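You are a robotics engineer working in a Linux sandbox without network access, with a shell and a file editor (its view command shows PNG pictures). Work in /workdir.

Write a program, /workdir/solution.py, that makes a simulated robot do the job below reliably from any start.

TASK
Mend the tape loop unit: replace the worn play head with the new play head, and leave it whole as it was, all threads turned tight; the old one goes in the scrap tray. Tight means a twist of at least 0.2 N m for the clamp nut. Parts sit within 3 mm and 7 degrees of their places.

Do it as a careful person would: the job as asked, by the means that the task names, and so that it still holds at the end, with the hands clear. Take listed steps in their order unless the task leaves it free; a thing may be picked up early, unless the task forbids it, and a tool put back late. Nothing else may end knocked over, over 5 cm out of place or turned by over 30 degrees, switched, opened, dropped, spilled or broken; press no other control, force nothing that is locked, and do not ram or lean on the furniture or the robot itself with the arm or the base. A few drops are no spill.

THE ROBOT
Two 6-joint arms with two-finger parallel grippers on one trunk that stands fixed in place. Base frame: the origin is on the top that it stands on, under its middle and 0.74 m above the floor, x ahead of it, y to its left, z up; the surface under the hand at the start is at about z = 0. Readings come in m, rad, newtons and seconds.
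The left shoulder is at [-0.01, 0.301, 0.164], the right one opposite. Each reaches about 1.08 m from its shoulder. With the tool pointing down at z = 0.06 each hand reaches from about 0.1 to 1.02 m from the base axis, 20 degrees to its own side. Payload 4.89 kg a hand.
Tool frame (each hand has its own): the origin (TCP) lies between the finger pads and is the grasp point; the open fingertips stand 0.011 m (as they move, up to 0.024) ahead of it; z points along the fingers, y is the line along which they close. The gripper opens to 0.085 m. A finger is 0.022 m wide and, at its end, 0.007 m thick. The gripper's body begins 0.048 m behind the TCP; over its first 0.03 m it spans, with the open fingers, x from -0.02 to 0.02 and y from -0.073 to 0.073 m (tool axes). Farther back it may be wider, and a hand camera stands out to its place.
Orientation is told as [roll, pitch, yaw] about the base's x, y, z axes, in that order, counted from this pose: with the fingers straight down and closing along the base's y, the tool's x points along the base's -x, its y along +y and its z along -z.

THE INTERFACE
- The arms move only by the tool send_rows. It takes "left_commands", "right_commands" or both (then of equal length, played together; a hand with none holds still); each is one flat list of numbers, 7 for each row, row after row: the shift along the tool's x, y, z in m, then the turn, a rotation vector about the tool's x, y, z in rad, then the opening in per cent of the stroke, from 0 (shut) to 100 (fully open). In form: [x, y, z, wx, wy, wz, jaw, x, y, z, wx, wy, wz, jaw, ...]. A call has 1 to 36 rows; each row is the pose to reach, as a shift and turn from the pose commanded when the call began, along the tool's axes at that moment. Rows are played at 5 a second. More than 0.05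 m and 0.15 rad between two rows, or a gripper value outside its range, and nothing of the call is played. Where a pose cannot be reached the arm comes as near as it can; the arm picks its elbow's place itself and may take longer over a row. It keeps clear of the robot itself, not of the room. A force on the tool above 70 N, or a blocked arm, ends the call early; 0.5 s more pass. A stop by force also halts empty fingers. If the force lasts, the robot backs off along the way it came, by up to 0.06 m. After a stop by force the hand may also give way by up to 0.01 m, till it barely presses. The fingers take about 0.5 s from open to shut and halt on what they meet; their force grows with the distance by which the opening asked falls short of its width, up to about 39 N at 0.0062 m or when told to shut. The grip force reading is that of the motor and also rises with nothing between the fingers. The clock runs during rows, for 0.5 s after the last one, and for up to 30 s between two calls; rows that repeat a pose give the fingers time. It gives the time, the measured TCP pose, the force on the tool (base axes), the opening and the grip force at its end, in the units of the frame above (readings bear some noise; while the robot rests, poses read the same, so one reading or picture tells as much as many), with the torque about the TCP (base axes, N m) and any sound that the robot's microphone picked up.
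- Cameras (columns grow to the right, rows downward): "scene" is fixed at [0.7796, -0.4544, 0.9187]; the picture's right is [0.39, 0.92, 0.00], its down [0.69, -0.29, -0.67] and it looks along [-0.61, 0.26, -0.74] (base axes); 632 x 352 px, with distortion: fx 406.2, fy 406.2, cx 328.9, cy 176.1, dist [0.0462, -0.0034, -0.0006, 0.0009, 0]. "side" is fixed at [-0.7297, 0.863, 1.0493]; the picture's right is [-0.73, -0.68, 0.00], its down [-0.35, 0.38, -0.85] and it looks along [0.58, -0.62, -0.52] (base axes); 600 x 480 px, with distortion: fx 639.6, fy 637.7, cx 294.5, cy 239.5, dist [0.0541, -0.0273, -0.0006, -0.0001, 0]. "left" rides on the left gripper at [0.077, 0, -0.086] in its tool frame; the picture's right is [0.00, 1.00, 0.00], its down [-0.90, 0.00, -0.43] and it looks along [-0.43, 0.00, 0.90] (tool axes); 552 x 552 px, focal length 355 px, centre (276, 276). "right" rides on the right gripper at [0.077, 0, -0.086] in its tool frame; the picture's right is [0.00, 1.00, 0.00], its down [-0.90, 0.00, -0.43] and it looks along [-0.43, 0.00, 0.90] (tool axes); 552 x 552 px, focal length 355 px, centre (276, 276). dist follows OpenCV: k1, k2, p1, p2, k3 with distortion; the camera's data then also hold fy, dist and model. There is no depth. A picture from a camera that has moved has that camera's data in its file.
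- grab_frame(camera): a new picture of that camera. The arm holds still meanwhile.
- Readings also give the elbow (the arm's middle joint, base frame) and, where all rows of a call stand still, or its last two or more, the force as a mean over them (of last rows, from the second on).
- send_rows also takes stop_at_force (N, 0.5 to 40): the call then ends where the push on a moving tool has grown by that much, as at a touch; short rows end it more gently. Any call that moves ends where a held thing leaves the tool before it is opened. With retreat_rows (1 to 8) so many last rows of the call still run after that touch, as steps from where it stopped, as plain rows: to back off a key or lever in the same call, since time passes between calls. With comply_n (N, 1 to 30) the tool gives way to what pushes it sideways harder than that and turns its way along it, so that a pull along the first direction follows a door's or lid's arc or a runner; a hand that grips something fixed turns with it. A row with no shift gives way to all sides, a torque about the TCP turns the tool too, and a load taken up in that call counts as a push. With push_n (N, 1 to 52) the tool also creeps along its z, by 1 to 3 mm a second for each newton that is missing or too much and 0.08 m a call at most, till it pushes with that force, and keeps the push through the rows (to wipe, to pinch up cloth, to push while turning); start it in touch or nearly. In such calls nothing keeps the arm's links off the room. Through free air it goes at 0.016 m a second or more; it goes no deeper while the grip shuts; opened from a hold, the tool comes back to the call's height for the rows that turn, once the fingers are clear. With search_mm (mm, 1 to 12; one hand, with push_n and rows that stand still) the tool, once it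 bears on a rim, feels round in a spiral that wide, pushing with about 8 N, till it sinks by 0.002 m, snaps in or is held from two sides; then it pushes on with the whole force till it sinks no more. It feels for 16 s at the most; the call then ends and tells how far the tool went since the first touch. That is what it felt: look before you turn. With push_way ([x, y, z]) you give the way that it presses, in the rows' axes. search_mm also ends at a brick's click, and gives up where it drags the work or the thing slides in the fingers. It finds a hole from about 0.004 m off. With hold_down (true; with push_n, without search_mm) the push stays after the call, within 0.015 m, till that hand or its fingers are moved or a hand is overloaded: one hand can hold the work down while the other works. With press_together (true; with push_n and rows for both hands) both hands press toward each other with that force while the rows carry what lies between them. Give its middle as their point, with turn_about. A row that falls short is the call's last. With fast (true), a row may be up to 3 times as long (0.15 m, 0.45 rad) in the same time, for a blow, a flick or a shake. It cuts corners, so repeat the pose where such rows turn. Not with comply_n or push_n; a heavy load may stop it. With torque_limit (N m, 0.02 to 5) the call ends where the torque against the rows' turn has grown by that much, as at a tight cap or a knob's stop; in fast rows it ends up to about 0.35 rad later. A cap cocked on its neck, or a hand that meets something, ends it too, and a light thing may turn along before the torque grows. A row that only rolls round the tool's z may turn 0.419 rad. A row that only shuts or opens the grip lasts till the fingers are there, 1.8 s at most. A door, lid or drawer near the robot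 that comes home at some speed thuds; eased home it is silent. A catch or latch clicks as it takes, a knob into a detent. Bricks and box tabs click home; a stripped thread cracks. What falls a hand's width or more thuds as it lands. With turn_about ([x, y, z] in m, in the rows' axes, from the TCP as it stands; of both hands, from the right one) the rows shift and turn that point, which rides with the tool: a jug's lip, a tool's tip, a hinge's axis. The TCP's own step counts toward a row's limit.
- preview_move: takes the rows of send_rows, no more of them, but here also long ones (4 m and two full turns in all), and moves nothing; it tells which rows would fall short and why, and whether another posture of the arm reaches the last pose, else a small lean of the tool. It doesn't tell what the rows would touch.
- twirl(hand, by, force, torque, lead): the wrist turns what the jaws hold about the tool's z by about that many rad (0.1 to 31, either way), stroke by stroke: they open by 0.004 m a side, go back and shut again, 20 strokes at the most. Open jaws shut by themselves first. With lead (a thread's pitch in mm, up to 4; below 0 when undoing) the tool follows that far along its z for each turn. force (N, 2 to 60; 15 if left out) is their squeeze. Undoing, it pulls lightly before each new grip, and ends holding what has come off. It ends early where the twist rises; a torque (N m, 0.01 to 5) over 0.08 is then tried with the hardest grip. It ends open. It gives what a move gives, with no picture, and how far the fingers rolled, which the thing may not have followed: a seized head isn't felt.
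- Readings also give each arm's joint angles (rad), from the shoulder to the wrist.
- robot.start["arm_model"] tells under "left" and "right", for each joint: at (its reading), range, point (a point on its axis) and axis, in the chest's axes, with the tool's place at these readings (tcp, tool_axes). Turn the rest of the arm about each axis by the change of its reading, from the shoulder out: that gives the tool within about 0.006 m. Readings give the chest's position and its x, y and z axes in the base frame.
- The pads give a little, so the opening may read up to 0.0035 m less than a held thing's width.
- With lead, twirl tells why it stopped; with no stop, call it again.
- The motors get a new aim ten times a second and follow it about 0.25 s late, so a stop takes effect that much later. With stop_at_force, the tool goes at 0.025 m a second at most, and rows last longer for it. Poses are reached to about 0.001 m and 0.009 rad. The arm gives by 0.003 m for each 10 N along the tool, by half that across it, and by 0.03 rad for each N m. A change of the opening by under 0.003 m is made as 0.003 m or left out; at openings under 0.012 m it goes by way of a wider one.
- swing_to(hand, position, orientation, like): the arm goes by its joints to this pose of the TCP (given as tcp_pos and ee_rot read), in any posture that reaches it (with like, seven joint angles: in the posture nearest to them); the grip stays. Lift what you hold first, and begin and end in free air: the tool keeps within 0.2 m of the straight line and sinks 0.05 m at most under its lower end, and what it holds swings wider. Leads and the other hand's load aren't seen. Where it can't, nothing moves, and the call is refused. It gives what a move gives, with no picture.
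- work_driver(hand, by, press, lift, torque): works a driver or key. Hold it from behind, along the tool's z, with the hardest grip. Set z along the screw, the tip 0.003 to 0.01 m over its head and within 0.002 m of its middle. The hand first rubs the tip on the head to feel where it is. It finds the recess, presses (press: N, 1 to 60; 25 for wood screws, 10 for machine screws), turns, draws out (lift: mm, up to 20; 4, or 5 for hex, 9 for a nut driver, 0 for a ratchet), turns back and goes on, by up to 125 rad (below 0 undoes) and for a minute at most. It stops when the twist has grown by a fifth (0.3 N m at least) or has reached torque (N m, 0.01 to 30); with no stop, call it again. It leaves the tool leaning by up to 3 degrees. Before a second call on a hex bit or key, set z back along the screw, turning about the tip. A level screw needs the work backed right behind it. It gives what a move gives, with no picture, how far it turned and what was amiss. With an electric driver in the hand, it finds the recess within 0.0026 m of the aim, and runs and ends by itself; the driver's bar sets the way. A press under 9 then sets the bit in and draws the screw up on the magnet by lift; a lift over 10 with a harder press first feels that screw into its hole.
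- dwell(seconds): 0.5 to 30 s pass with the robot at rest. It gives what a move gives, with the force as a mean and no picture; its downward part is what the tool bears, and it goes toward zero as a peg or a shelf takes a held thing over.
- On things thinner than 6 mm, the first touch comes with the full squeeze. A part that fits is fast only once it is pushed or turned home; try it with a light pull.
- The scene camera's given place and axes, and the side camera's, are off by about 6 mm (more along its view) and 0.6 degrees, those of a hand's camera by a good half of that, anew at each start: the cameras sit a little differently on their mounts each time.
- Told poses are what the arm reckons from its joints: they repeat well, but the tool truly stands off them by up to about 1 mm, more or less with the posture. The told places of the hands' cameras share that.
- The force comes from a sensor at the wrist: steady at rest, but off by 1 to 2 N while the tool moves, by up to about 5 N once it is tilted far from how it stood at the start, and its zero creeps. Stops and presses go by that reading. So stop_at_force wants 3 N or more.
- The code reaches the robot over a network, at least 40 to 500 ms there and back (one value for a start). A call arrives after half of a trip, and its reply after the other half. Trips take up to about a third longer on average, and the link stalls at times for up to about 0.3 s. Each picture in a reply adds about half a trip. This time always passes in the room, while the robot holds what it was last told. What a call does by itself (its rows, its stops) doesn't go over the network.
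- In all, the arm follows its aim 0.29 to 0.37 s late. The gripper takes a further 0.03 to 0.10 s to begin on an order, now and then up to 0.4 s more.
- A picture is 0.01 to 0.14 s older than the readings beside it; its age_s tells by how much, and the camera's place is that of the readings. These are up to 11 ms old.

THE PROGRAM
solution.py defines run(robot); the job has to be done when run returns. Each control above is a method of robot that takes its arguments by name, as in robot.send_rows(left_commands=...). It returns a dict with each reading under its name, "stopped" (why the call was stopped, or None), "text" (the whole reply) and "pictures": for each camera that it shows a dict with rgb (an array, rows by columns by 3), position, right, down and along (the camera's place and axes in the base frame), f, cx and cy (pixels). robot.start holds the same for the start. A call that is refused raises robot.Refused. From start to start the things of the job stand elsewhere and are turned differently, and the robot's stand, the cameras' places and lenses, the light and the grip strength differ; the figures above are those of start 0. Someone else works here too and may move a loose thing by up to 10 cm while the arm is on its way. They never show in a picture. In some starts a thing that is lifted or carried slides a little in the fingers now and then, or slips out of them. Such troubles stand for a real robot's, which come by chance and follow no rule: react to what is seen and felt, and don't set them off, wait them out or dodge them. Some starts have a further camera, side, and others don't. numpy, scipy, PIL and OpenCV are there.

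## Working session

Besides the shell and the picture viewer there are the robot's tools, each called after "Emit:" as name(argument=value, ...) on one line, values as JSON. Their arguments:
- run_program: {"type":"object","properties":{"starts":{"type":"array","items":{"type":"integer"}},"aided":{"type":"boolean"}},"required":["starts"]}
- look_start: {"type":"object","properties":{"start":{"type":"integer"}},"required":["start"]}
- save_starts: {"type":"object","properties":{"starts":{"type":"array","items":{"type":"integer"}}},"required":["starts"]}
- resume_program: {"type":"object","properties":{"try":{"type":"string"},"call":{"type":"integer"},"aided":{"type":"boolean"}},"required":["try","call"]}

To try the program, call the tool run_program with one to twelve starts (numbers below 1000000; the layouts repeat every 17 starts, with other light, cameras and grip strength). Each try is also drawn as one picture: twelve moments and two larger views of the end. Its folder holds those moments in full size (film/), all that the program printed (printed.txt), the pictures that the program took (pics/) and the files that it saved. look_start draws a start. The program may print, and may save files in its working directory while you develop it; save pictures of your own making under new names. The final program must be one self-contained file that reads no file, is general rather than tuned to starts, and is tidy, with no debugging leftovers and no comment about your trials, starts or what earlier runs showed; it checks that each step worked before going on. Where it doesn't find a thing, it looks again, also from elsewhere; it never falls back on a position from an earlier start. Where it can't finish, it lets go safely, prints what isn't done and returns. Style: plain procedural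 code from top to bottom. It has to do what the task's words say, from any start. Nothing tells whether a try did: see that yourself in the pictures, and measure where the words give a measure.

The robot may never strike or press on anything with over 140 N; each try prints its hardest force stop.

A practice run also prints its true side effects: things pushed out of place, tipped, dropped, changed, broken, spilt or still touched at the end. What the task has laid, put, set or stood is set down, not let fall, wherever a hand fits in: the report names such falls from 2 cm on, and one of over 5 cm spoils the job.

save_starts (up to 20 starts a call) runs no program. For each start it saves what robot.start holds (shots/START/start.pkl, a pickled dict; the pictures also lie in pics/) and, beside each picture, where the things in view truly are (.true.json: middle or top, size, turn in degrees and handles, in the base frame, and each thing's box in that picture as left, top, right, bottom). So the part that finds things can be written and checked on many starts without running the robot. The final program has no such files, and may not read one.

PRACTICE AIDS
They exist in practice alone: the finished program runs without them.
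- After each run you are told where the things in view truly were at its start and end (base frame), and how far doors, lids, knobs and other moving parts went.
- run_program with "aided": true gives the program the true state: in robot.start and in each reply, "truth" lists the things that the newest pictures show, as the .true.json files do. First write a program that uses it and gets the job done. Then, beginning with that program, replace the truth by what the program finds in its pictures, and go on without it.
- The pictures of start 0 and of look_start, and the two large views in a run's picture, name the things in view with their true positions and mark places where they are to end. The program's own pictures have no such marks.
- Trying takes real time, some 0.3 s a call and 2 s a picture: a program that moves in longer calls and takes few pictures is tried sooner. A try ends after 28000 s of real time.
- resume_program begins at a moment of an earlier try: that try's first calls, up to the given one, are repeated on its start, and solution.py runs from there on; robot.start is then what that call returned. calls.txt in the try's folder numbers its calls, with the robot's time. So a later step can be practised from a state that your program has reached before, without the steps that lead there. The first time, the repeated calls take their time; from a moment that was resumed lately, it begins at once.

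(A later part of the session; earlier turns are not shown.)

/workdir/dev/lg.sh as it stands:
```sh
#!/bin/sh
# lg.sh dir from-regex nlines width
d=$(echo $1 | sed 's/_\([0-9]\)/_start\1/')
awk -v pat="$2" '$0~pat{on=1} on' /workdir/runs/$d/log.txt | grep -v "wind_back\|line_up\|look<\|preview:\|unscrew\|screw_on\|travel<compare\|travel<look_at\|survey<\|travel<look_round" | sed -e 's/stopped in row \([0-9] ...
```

```bash
cd /workdir; for d in runs/028_*; do echo "$d: $(grep -E 'GAP|####' $d/log.txt | cut -c1-70 | tr -s ' ' | tr '\n' ';')"; done; sh dev/lg.sh 028_0 "STEP approach" 30 130 | grep -v "^rise" | head -24
```

```text
runs/028_start0:  GAP 18.18 t 0; GAP 19.31 t 180;
runs/028_start10:  GAP 11.92 t 0; GAP 14.49 t 180; GAP 20.7 t 0;
runs/028_start12:  GAP 22.05 t 0; GAP 20.18 t 180;
runs/028_start14:  GAP 21.84 t 0; GAP 21.58 t 0;
runs/028_start2:  GAP 22.36 t 0; GAP 20.6 t 180;
runs/028_start8:  GAP 14.9 t 0; GAP 11.94 t 180; GAP 21.19 t 0;
==== STEP approach new head t 46.6
travel<go_over<approach 26  [146 178 76] [0.87 -2.71] F [-1 -1 -0] w 85  
   FIND new head r 0.11 q 1.00 head on its back [176 185 11] -176 ERR [1 1] -0 tilt 90 0.0s
grasp<take 11 {saf: 6} [147 178 25] [0.87 -2.72] F [-1 -1 0] w 43  
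so<grasp<take 1  [146 178 25] [0.87 -2.72] F [-1 -1 0] w 18  
so<take<approach 1  [146 178 25] [0.87 -2.72] F [-2 -1 -0] w 18 IH [1 -0 1] y1 t89 
travel<bring_over<lay_down 31  [125 144 49] [-0 0] F [-0 -1 0] w 18 IH [1 -1 1] y-1 t2 
lower_onto<lay_down 15 {saf: 4} [125 144 31] [-0 0] F [-1 -0 0] w 18 IH [1 0 1] y-1 t1 STOP
so<release<lay_down 1  [125 144 31] [-0 -0.01] F [-1 -1 0] w 32  
   FIND new head r 0.13 q 0.98 head [141 145 0] 179 ERR [1 0] 0 tilt 0 0.3s
travel<go_over<approach 4  [140 145 91] [0 -0.02] F [-0 -0 -0] w 84  
   FIND new head r 0.11 q 1.00 head [141 145 0] 178 ERR [1 0] -0 tilt 0 0.0s
travel<gap_height<gap_height 6  [167 145 78] [0.35 -0.02] F [-0 -0 -0] w 84  
   FIND new head r 0.005 q 1.03 head [141 145 0] 179 ERR [1 0] 0 tilt 0 0.0s
   GAP 18.18 t 0
==== STEP approach new head t 92.2
travel<go_over<approach 6  [156 145 76] [0.87 -0.02] F [-0 0 -0] w 84  
grasp<take 11 {saf: 6} [156 145 25] [0.87 -0] F [-0 0 -0] w 34  
so<grasp<take 1  [156 145 25] [0.87 -0.01] F [-0 0 -0] w 18  
so<take<approach 1  [156 145 25] [0.87 -0.01] F [-0 0 -0] w 18 IH [1 0 1] y0 t0 
travel<bring_over<lay_down 16  [129 145 46] [-0 -0] F [-1 -1 0] w 18 IH [1 -0 1] y0 t90 
lower_onto<lay_down 15 {saf: 4} [130 145 27] [-0 -0] F [-1 -1 1] w 18 IH [0 -0 1] y0 t90 STOP
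so<release<lay_down 1  [129 145 27] [-0 0] F [-1 -1 0] w 32  
   FIND new head r 0.13 q 0.60 head on its side [127 145 9] 90 ERR [1 1] 0 tilt 90 0.3s
```

```bash
cd /workdir; ls; ls dev; wc -l dev/sol.py; ls runs | tail -20
```

```text
__pycache__
dev
pics
runs
shots
solution.py
start0
tmp
__pycache__
base.py
chg.py
chroma.py
drop.py
drop2.py
e1.py
e10.py
e11.py
e12.py
e13.py
e14.py
e15.py
e16.py
e17.py
e18.py
e19.py
e2.py
e20.py
e21.py
e22.py
e23.py
e24.py
e25.py
e26.py
e27.py
e3.py
e4.py
e5.py
e6.py
e7.py
e8.py
e9.py
ed.py
headtest.py
hook.py
lg.sh
mk.sh
mont.py
p1.py
p2.py
rec.sh
rect.py
res.py
sh1.py
sil.py
slips.py
sol.py
sol_015.py
sol_021.py
sol_025.py
sol_027.py
sum.sh
t1.py
t10.py
t11.py
t12.py
t13.py
t14.py
t15.py
t16.py
t17.py
t18.py
t19.py
t2.py
t20.py
t21.py
t22.py
t23.py
t24.py
t25.py
t3.py
t4.py
t5.py
t6.py
t7.py
t8.py
t9.py
tu.py
v0.py
zoom.py
1592 dev/sol.py
026_start15
026_start2
026_start3
026_start4
026_start5
026_start7
027_start1
027_start15
027_start2
027_start3
027_start4
027_start6
027_start7
027_start9
028_start0
028_start10
028_start12
028_start14
028_start2
028_start8
```

```bash
cd /workdir; sed -n 1,520p dev/sol.py
```

```text
"""Replace the worn play head of the tape loop unit, with the left hand and its camera.

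Poses of things are 4 x 4 matrices, with the origin in the middle of the thing's foot; the
fingers close along a part's y. The unit's origin lies on the table under its middle head,
with x along the row of heads. A pose of the hand is [x, y, z, yaw, lean].
"""
from itertools import product

import cv2
import numpy as np
from scipy.spatial.transform import Rotation

PI = np.pi


class Trouble(Exception):
    """A step cannot be finished."""


class Mishap(Exception):
    """A step went wrong and is worth another try."""


# ---------------------------------------------------------------- geometry

def frame(place=(0, 0, 0), yaw=0.0, pitch=0.0, roll=0.0):
    pose = np.eye(4)
    pose[:3, :3] = Rotation.from_euler('xyz', [roll, pitch, yaw]).as_matrix()
    pose[:3, 3] = place
    return pose


def to_pose(twist):
    pose = np.eye(4)
    pose[:3, :3] = Rotation.from_rotvec(twist[3:]).as_matrix()
    pose[:3, 3] = twist[:3]
    return pose


def to_twist(pose):
    return np.r_[pose[:3, 3], Rotation.from_matrix(pose[:3, :3]).as_rotvec()]


def between(a, b):
    return np.linalg.solve(a, b)


def apply(pose, points):
    return points @ pose[:3, :3].T + pose[:3, 3]


def yaw_of(pose):
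    return np.arctan2(-pose[0, 1], pose[1, 1])


def wrap(angle, period=2 * PI):
    return (angle + period / 2) % period - period / 2


def gap(a, b):
    return np.hypot(*(a[:2, 3] - b[:2, 3]))


def heading(yaw):
    return np.array([np.cos(yaw), np.sin(yaw), 0])


def lattice(xs, ys, zs):
    return np.stack(np.meshgrid(xs, ys, zs, indexing='ij'), -1).reshape(-1, 3).astype(float)


def filled(half_x, half_y, heights, middle=0.0):
    return lattice(middle + np.linspace(-half_x, half_x, 2 + int(half_x / 0.007)),
                   np.linspace(-half_y, half_y, 2 + int(half_y / 0.007)), heights)


# ---------------------------------------------------------------- the sizes of the things

# Half length, half width and half height of the parts.
HALVES = {'cover': (0.0985, 0.026, 0.0325), 'nut': (0.0125, 0.0125, 0.0065), 'bar': (0.089, 0.009, 0.0045),
          'shield': (0.0485, 0.0145, 0.0055), 'head': (0.011, 0.009, 0.015)}

# Blocks that the hand must keep off: half length, half width, height, middle along x and y.
BLOCKS = {
    'unit': [(0.15, 0.09, 0.072, 0, 0.012), (0.095, 0.022, 0.076, 0, 0), (0.1, 0.023, 0.0815, 0, 0.066),
             (0.048, 0.008, 0.082, 0.07, -0.054), (0.049, 0.015, 0.085, 0, 0), (0.027, 0.011, 0.106, -0.018, 0),
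             (0.007, 0.007, 0.132, -0.078, 0), (0.007, 0.007, 0.132, 0.078, 0),
             (0.007, 0.007, 0.098, -0.124, -0.003), (0.011, 0.011, 0.098, 0.124, -0.003),
             (0.007, 0.007, 0.098, -0.124, 0.063), (0.007, 0.007, 0.098, 0.124, 0.063)],
    'leaflet': [(0.22, 0.1, 0.275, 0, 0)],
    'tray': [(0.055, 0.055, 0.004, 0, 0), (0.055, 0.002, 0.022, 0, -0.053), (0.055, 0.002, 0.022, 0, 0.053),
             (0.002, 0.055, 0.022, -0.053, 0), (0.002, 0.055, 0.022, 0.053, 0)],
    'pad': [(0.035, 0.035, 0.012, 0, 0)],
    **{kind: [(x, y, 2 * z, 0, 0)] for kind, (x, y, z) in HALVES.items()},
}
LEAFLET_SLOPE = np.radians(62)

# The heights of the table, the tray's floor, the pad, the unit's deck and the window in the deck.
TRAY_FLOOR, WINDOW = 0.004, 0.0815
LEVELS = (0.0, TRAY_FLOOR, 0.012, 0.072, WINDOW)

SEATS = {
    'cover': frame([0, 0, 0.072]),
    'left nut': frame([-0.078, 0, 0.117]),
    'right nut': frame([0.078, 0, 0.117]),
    'bar': frame([0, 0, 0.108]),
    'shield': frame([0, 0, 0.097]),
    'worn head': frame([0.036, 0, 0.076], PI / 2),
    'new head': frame([0.036, 0, 0.076], PI / 2),
}
PITCH, THREAD = 0.001, 0.006

# The small parts wait on the window, right behind their seats.
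PARKING = {'left nut': frame([-0.078, 0.066, WINDOW]), 'right nut': frame([0.078, 0.066, WINDOW]),
           'shield': frame([0, 0.066, WINDOW])}

# The height of the grasp point over a part's foot.
GRIP = {'cover': 0.045, 'nut': 0.026, 'bar': 0.0255, 'shield': 0.0255, 'head': 0.041}


def kind_of(name):
    return name.split()[-1]


def half_of(name):
    return np.array(HALVES[kind_of(name)])


def middle_of(name, pose):
    return pose[:3, 3] + pose[:3, 2] * half_of(name)[2]


def body_of(name, spare=0.0):
    """Points on a part's top and bottom, in its frame."""
    x, y, z = half_of(name)
    return filled(x + spare, y + spare, [-spare, 2 * z + spare])


def tipped(name, roll=0.0, pitch=0.0, yaw=0.0):
    """The pose of a part that is turned like this and rests on the origin."""
    pose = frame(yaw=yaw, pitch=pitch, roll=roll)
    pose[:3, 3] = [0, 0, np.abs(pose[2, :3]) @ half_of(name)] - middle_of(name, pose)
    return pose


# ---------------------------------------------------------------- what the things look like

# A picture is read as tones: log brightness, log blue/red, log green/red. A kind of edge
# is two weightings of the step in tone from outside to inside; the better one counts.
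BRIGHT = [0, 3.3, 0, 2.0, 0, 0]
DULL = [0, 3.3, 0, -2.5, 0, 0]
LIGHTER = [2.0, 0, 0] * 2
DARKER = [-2.5, 0, 0] * 2
GREYER = [0, 5.0, 0] * 2
BLUE = [0, 1.7, 0] * 2
RED = [0, 0, -2.0] * 2
EITHER = [3.0, 2.0, 0, -3.0, 2.0, 0]
FAINT = [7.0, 5.0, 0, -7.0, 5.0, 0]


def outline(corners, z, kind, spacing):
    """Rows of point, outward normal and kind of edge along a level polygon."""
    corners = np.array(corners, float)
    rows = []
    for a, b in zip(corners, np.roll(corners, -1, 0)):
        length = np.linalg.norm(b - a)
        count = max(1, round(length / spacing))
        dx, dy = (b - a) / length
        rows += [[*(a + (i + 0.5) / count * (b - a)), z, dy, -dx, 0, *kind] for i in range(count)]
    return np.array(rows)


def oblong(half_x, half_y, y=0.0):
    return [(-half_x, y - half_y), (half_x, y - half_y), (half_x, y + half_y), (-half_x, y + half_y)]


def disc(radius, count):
    return [(radius * np.cos(a), radius * np.sin(a)) for a in np.arange(count) * 2 * PI / count]


def with_kind(edges, kind):
    return np.column_stack([edges[:, :6], np.tile(kind, (len(edges), 1))])


def placed(edges, pose):
    return np.column_stack([apply(pose, edges[:, :3]), edges[:, 3:6] @ pose[:3, :3].T, edges[:, 6:]])


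HEAD_TOP = [(0.0108, -0.0088), (0.0108, 0.0088)] + [
    (-0.004 - 0.0068 * np.sin(a), 0.0088 * np.cos(a)) for a in np.linspace(0, PI, 10)]
EDGES = {
    'unit': np.vstack([outline(oblong(0.1423, 0.0672, 0.0272), 0.072, LIGHTER, 0.008),
                       outline(oblong(0.1, 0.021, 0.066), 0.072, DARKER, 0.008)]),
    'leaflet': placed(outline(oblong(0.21, 0.15, 0.15), 0, BRIGHT, 0.03),
                      frame([0, -0.0965, 0], roll=LEAFLET_SLOPE)),
    'tray': outline(oblong(0.0535, 0.0535), 0.022, RED, 0.008),
    'pad': np.vstack([outline(oblong(0.035, 0.035), 0.012, GREYER, 0.006),
                      outline(oblong(0.031, 0.031), 0.012, DARKER, 0.006)]),
    'cover': outline(oblong(0.085, 0.006), 0.0654, DULL, 0.005),
    'cover on its side': np.vstack([outline(oblong(0.0985, 0.0325), 0.052, FAINT, 0.012),
                                    outline(oblong(0.075, 0.0008, -0.0085), 0.052, DARKER, 0.02),
                                    outline(oblong(0.075, 0.0008, -0.0205), 0.052, DARKER, 0.02)]),
    'cover upside down': np.vstack([outline(oblong(0.0985, 0.026), 0.065, BRIGHT, 0.012),
                                    outline(oblong(0.096, 0.0235), 0.065, DARKER, 0.012)]),
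    'nut': np.vstack([outline(disc(0.0123, 20), 0.013, BRIGHT, 1),
                      outline(disc(0.0032, 10), 0.013, DARKER, 1)]),
    'bar': outline(oblong(0.089, 0.009), 0.009, BLUE, 0.005),
    'shield': outline(oblong(0.0479, 0.0142), 0.011, DULL, 0.004),
    'head': outline(HEAD_TOP, 0.03, BRIGHT, 0.0022),
    'head on its side': outline(oblong(0.015, 0.008), 0.018, BRIGHT, 0.003),
    'head on its back': outline(oblong(0.015, 0.0088), 0.022, BRIGHT, 0.003),
}

# How a part lies in the level frame of these edges, if not upright, and after what turn they look the same.
LIES = {'cover on its side': tipped('cover', PI / 2), 'cover upside down': tipped('cover', PI),
        'head on its side': tipped('head', PI / 2, yaw=PI / 2), 'head on its back': tipped('head', pitch=PI / 2)}
PERIODS = {'unit': 2 * PI, 'leaflet': 2 * PI, 'head': 2 * PI, 'cover on its side': 2 * PI,
           'tray': PI / 2, 'pad': PI / 2}

# How far a fit may shift and turn a pose that is only being checked.
FIXED = np.array([0.0005, 0.0005, 0.0003, 0.001, 0.001, 0.003])
LOOSE = np.array([0.001, 0.001, 0.003, 0.02, 0.02, 0.02])

state = {}


# ---------------------------------------------------------------- seeing

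def make_view(picture, opening):
    """A picture with its camera, and the part of it that the fingers leave free."""
    rgb = picture['rgb'].astype(np.float32)
    soft = cv2.GaussianBlur(rgb, (0, 0), 0.8) + 4
    log = np.log(soft)
    tone = np.dstack([np.log(soft.mean(2)), log[..., 2] - log[..., 0], log[..., 1] - log[..., 0]])
    axes = np.column_stack([picture['right'], picture['down'], picture['along']])
    told = frame(picture['position'])
    told[:3, :3] = Rotation.from_matrix(axes).as_matrix()
    centre = np.array([picture['cx'], picture['cy']]) - 0.5
    down, across = (np.indices(rgb.shape[:2]) - centre[::-1, None, None]) / picture['f']
    free = (down < 0.06) | ((np.abs(across) < opening / 0.28 - 0.03) & (down < 0.55))
    free = np.pad(free[5:-5, 5:-5], 5).astype(np.uint8)
    return dict(rgb=rgb, tone=tone, told=told, f=picture['f'], centre=centre, free=free)


def hide(view, points, rim):
    """Disregard the part of a picture that these points span."""
    corners = cv2.convexHull(project(view, points).clip(-5000, 5000).astype(np.int32))
    cv2.fillConvexPoly(view['free'], corners, 0)
    cv2.polylines(view['free'], [corners], True, 0, rim)


def project(view, points, mount=None):
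    camera = view['told'] @ (state['mount'] if mount is None else mount)
    local = (points - camera[:3, 3]) @ camera[:3, :3]
    return view['centre'] + view['f'] * local[..., :2] / np.maximum(local[..., 2:], 1e-3)


def pick(image, pixels):
    cells = np.clip(pixels + 0.5, 0, np.array(image.shape[::-1]) - 1).astype(int)
    return image[cells[..., 1], cells[..., 0]]


def visible(view, pixels):
    return pick(view['free'], pixels) > 0


def sample(image, pixels):
    flat = pixels.reshape(-1, 2).astype(np.float32)
    padded = np.vstack([flat, np.zeros((-len(flat) % 1024, 2), np.float32)]).reshape(-1, 1024, 2)
    values = cv2.remap(image, padded, None, cv2.INTER_LINEAR, borderMode=cv2.BORDER_REPLICATE)
    return values.reshape(-1, 3)[:len(flat)].reshape(*pixels.shape[:-1], 3)


def trace(view, edges, pose, reach):
    """Look for each edge point along its normal, up to `reach` pixels either way."""
    edges = placed(edges, pose)
    pixels = project(view, edges[:, :3])
    normals = project(view, edges[:, :3] + 1e-3 * edges[:, 3:6]) - pixels
    normals /= np.linalg.norm(normals, axis=1, keepdims=True) + 1e-9
    steps = np.arange(-reach - 3.5, reach + 3.6, 0.5)
    line = pixels[:, None] + steps[:, None] * normals[:, None]
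    band = line + np.array([-1, 0, 1])[:, None, None, None] * (normals[:, ::-1] * [-1, 1])[:, None]
    tone, rgb = sample(view['tone'], band).mean(0), sample(view['rgb'], band).mean(0)
    kinds = edges[:, 6:].reshape(-1, 2, 3)
    contrast = np.einsum('psc,pkc->psk', tone[:, 4:-10] - tone[:, 10:-4], kinds).max(2)
    best = np.argmax(np.tanh(contrast) * (1 - 0.3 * (steps[7:-7] / reach) ** 2), 1)
    rows = np.arange(len(edges))
    window = best[:, None] + np.arange(1, 14)
    slope = np.einsum('pwc,pc->pw', rgb[rows[:, None], window - 1] - rgb[rows[:, None], window + 1],
                      rgb[rows, best + 4] - rgb[rows, best + 10]).clip(0)
    slope = np.maximum(slope - 0.3 * slope.max(1, keepdims=True), 1e-9)
    offsets = np.sum(slope * steps[window], 1) / slope.sum(1)
    seen = visible(view, pixels)
    return dict(pixels=pixels + offsets[:, None] * normals, normals=normals, offsets=offsets,
                seen=seen, weights=np.clip(2 * contrast[rows, best] - 0.5, 0, 1) * seen)


def fit(views, edges, start, slack, reaches=(5, 3, 2, 2), mount_slack=0.0):
    """Fit a pose (and with mount_slack the camera's mount); give it with the share of edges met."""
    mount = state['mount']

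    def poses(x):
        return start @ to_pose(x[:6] * slack), mount @ to_pose(x[6:] * mount_slack)

    def misses(x, traces):
        moved, tried = poses(x)
        points = apply(moved, edges[:, :3])
        return np.concatenate([np.sum((project(view, points, tried) - t['pixels']) * t['normals'], 1)
                               for view, t in zip(views, traces)])

    x, pose = np.zeros(12), start
    for reach in reaches:
        traces = [trace(view, edges, pose, reach) for view in views]
        miss = misses(x, traces)
        slopes = np.column_stack([(misses(x + 0.01 * e, traces) - miss) / 0.01 for e in np.eye(12)])
        miss -= slopes @ x
        strength = np.concatenate([t['weights'] for t in traces])
        for _ in range(8):
            weights = strength / (1 + ((miss + slopes @ x) / (reach / 2)) ** 2) ** 2
            x = -np.linalg.solve(slopes.T @ (slopes * weights[:, None]) + np.eye(12),
                                 slopes.T @ (weights * miss))
        pose, state['mount'] = poses(x)
    traces = [trace(view, edges, pose, 2) for view in views]
    met = sum(np.sum(t['weights'] * (np.abs(t['offsets']) < 1.2)) for t in traces)
    return pose, met / max(sum(t['seen'].sum() for t in traces), min(50, 0.6 * len(edges)))


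def search(views, edges, centre, radius, cell, yaws, count=4):
    """The level poses round `centre`, at its height, whose edges show best."""
    near = int(radius / cell)
    rim = int(np.hypot(edges[:, 0], edges[:, 1]).max() / cell) + 2
    axis = np.arange(-near - rim, near + rim + 1) * cell
    slopes, maps = {}, {}

    def edge_map(z, sector, kind):
        if z not in slopes:
            points = centre + lattice(axis, axis, [z]).reshape(len(axis), len(axis), 3)
            slopes[z] = []
            for view in views:
                pixels = project(view, points)
                tone = sample(view['tone'], pixels)
                slopes[z].append((cv2.Sobel(tone, -1, 0, 1) / 4, cv2.Sobel(tone, -1, 1, 0) / 4,
                                  visible(view, pixels).astype(np.float32)))
        if (z, sector, kind) not in maps:
            cos, sin = float(np.cos(sector * PI / 8)), float(np.sin(sector * PI / 8))
            total, shown = 0.03, 0.1
            for dx, dy, seen in slopes[z]:
                a, b = cv2.split(cv2.transform(-cos * dx - sin * dy, np.reshape(kind, (2, 3))))
                total = total + seen * cv2.dilate(np.clip(np.maximum(a, b), 0, 1), np.ones((2, 2)))
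                shown = shown + seen
            maps[z, sector, kind] = total / shown
        return maps[z, sector, kind]

    size = 2 * near + 1
    best, best_yaw = np.zeros((size, size), np.float32), np.zeros((size, size))
    for yaw in yaws:
        score = np.zeros_like(best)
        for x, y, z, nx, ny, _, *kind in placed(edges, frame(yaw=yaw)):
            i, j = rim + round(x / cell + 0.5), rim + round(y / cell + 0.5)
            sector = round(np.arctan2(ny, nx) * 8 / PI) % 16
            score += edge_map(round(z, 3), sector, tuple(kind))[i:i + size, j:j + size]
        best_yaw[score > best] = yaw
        best = np.maximum(best, score)
    peaks = np.argwhere(best == cv2.dilate(best, np.ones((9, 9))))
    peaks = peaks[np.argsort(-best[tuple(peaks.T)])[:count]]
    return [frame(centre + [(i - near) * cell, (j - near) * cell, 0], best_yaw[i, j]) for i, j in peaks]


def tinted(views, edges, pose, name):
    """The share of the points just inside a part's outline that have its colour."""
    rim = edges[(edges[:, 6:] == edges[0, 6:]).all(1)]
    points = apply(pose, rim[:, :3] - 0.003 * rim[:, 3:6])
    tones = [np.zeros((1, 3))]
    for view in views:
        pixels = project(view, points)
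        tones.append(sample(view['tone'], pixels)[visible(view, pixels)] - state['wood'])
    light, blue, _ = np.vstack(tones).T
    if name == 'bar':
        return np.mean(blue > 0.7)
    if name == 'worn head':
        return np.mean(light > -2.5)
    return np.mean((blue > 0.15) & (blue < 1.1) & (light > (-1.0 if name == 'new head' else -2.2)))


def changes(view, old, name):
    """A vote for each pixel: 1 where it differs from an older picture from the same place, -0.4 where not.

    Things that are known to have moved don't count, nor does the old place of the part that is sought.
    """
    view = dict(view, free=view['free'].copy())
    for other in [*SEATS, 'tray', 'pad']:
        poses = [known[other] for known in (old['places'], places())[:1 + (other != name)] if other in known]
        if len(poses) == 1 or (poses and np.abs(poses[0] - poses[1]).max() > 0.004):
            x, y, height = np.max(BLOCKS[kind_of(other)], 0)[:3]
            for pose in poses:
                corners = apply(pose, lattice([-x, x], [-y, y], [0, height]))
                shade = np.array([[1, 1, 0], [1, -1, 0], [-1, 1, 0], [-1, -1, 0]]) * 0.3 * height * (other != name)
                hide(view, np.vstack([corners + shift for shift in shade]), 5)
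    anchors = lattice([-0.1, 0.1], [-0.1, 0.1], [0.06]) + apply(view['told'], np.array([0, 0, 0.3])) * [1, 1, 0]
    warp = cv2.getPerspectiveTransform(*[project(each, anchors).astype(np.float32) for each in (old, view)])
    aligned = cv2.warpPerspective(old['rgb'], warp, view['free'].shape[::-1], borderMode=cv2.BORDER_REPLICATE)
    before, now = [np.log(cv2.GaussianBlur(rgb, (0, 0), 1.0) + 20) for rgb in (aligned, view['rgb'])]
    now -= np.median((now - before)[view['free'] > 0], axis=0)
    step = now - np.clip(now, cv2.erode(before, np.ones((3, 3))), cv2.dilate(before, np.ones((3, 3))))
    # Darkening counts least, as it may be a shadow.
    amount = np.max([np.ptp(step, axis=2) / 0.1, step.mean(2) / 0.2, step.mean(2) / -0.45], axis=0)
    return np.clip(1.8 * amount - 0.8, -0.4, 1) * view['free']


def fit_outline(name, views, votes, centre, radius):
    """The pose, turned any way, in which a part covers the most votes, and in how many pictures it does."""
    half, random = half_of(name), state['random']
    spacing = np.sqrt(half @ np.roll(half, 1)) / 5
    marks = [(np.arange(count) * 2 + 1) / count - 1 for count in np.maximum(2, np.round(2 * half / spacing))]
    faces = [lattice(*marks[:axis], [1], *marks[axis + 1:]) for axis in range(3)]
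    points = np.vstack(faces) * half
    areas = np.vstack([np.tile(np.eye(3)[axis] / half[axis] / len(face), (len(face), 1))
                       for axis, face in enumerate(faces)]) / np.linalg.norm(1 / half)
    corners = lattice(np.linspace(-0.9, 0.9, 2 + int(half[0] / 0.03)), [-0.8, 0.8], [-0.8, 0.8]) * half
    distances = [np.linalg.norm(view['told'][:3, 3] - [*centre[:2], 0.06]) for view in views]

    def blurred(size):
        return [cv2.GaussianBlur(image, (0, 0), size * view['f'] / distance)
                for view, image, distance in zip(views, votes, distances)]

    def score(images, places, turns):
        axes, total = turns.inv().as_matrix(), 0
        for view, image, distance in zip(views, images, distances):
            toward = turns.inv().apply(view['told'][:3, 3] - places)
            facing = points * np.sign(toward)[:, None]
            rays = toward[:, None] - facing
            sizes = np.sum(np.abs(rays) * areas, 2) * distance ** 2 / np.sum(rays ** 2, 2) ** 1.5
            total += np.sum(sizes * pick(image, project(view, places[:, None] + facing @ axes)), 1)
        lows = places[:, None] + corners @ axes
        sunk = (np.minimum(roof(lows, -0.003, SEATS), WINDOW) - lows[..., 2]).max(1)
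        afloat = (lows[..., 2] - roof(lows, 0.005, [name])).min(1) - 0.3 * half.min() - 0.003
        likely = (np.ptp(lows[..., 2], axis=1) < 0.14) & (lows[..., 2].max(1) < 0.2)
        return total * likely - 60 * np.maximum(0, sunk) - 40 * np.maximum(0, afloat)

    places = random.uniform([-radius, -radius, 0], [radius, radius, 0.18], (300000, 3)) + centre * [1, 1, 0]
    places = places[places[:, 2] > np.minimum(roof(places, 0, SEATS), WINDOW) + 0.7 * half.min()]
    tally = sum(pick(image, project(view, places)) for view, image in zip(views, blurred(half.min() / 2)))
    places = places[np.argsort(-tally)[:2000]]
    turns = Rotation.from_quat(random.normal(size=(len(places), 4)))
    for keep, size in ((400, 1.5), (150, 1.0), (60, 0.5), (30, 0.3), (30, 0.15)):
        images = blurred(spacing * max(size, 0.45))
        best = score(images, places, turns)
        order = np.argsort(-best)[:keep]
        places, turns, best = places[order], turns[order], best[order]
        for _ in range(30):
            jolts = random.normal(size=(2, keep, 3)) * random.uniform(0, 1.5 * size * spacing, (keep, 1))
            shifted = places + turns.apply(0.6 * jolts[0] * np.sqrt(half / np.median(half)))
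            turned = turns * Rotation.from_rotvec(jolts[1] / np.hypot(np.roll(half, 1), np.roll(half, 2)))
            tried = score(images, shifted, turned)
            better = (tried > best)[:, None]
            places, best = np.where(better, shifted, places), np.maximum(best, tried)
            turns = Rotation.from_quat(np.where(better, turned.as_quat(), turns.as_quat()))
    winner = np.argmax(best)
    return to_pose(np.r_[places[winner], turns[winner].as_rotvec()]) @ frame(half * [0, 0, -1]), best[winner]


# ---------------------------------------------------------------- where the things are

def shape_of(name):
    """Which edges a thing shows: None if it stands on end, 'tilted' if its pose is only roughly known."""
    return state['shapes'].get(name, kind_of(name))


def where(name):
    if name in state['seated']:
        return state['things']['unit'] @ state['seated'][name]
    return state['things'][name]


def places():
    return {name: where(name) for name in [*state['things'], *state['seated']]}


def top_of(name, points, margin):
    """The height of a thing, widened by a margin, at these points; 0 beside it."""
    pose, blocks = where(name), np.array(BLOCKS[kind_of(name)])
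    offsets = points * [1, 1, 0] - pose[:3, 3]
    near = np.hypot(offsets[..., 0], offsets[..., 1]) < np.linalg.norm(blocks[0, :3]) + 2 * abs(margin) + 0.02
    local, up = offsets[near] @ pose[:3, :3], pose[2, :3] + 1e-9
    tops, top = np.zeros(near.shape), np.zeros(len(local))
    for half_x, half_y, height, x, y in blocks:
        spread = ([half_x, half_y, height / 2] + margin * np.sqrt(np.abs(1 - up ** 2))) / np.abs(up)
        level = ([x, y, height / 2] - local) / up
        enter, leave = (level - spread).max(1), (level + spread).min(1)
        top = np.maximum(top, leave * (leave > enter))
    if name == 'leaflet':
        top = np.minimum(top, (local[:, 1] + 0.105 + margin) * np.tan(LEAFLET_SLOPE))
    tops[near] = top
    return tops


def roof(points, margin, without=()):
    """The height of what is known to stand at these points, widened by a margin."""
    tops = [top_of(name, points, margin) for name in places() if name not in without]
    return np.max([np.zeros(points.shape[:-1]), *tops], axis=0)


def on_wood(points):
    """Which of these points lie over bare table."""
    cells = ((points[..., :2] - [TABLE[0][0], TABLE[1][0]]) / 0.005).round().astype(int)
    cells = np.clip(cells, 0, np.array(state['bare'].shape) - 1)
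    return state['bare'][cells[..., 0], cells[..., 1]]


def borne(points, level):
    """Whether the table, or something on it, would bear a part at these points and this height."""
    ring = points.mean(0) + [[x, y, 0] for x, y in disc(0.07, 12)]
    return abs(roof(points, 0, SEATS).max() - level) < 0.002 and (level > 0 or on_wood(ring).any())


def find(name, views, centre, radius, known=None):
    """The best level match for a thing round `centre`, as quality, shape and pose.

    With `known`, only the shape, the height and the turn that it is believed to have are tried.
    """
```

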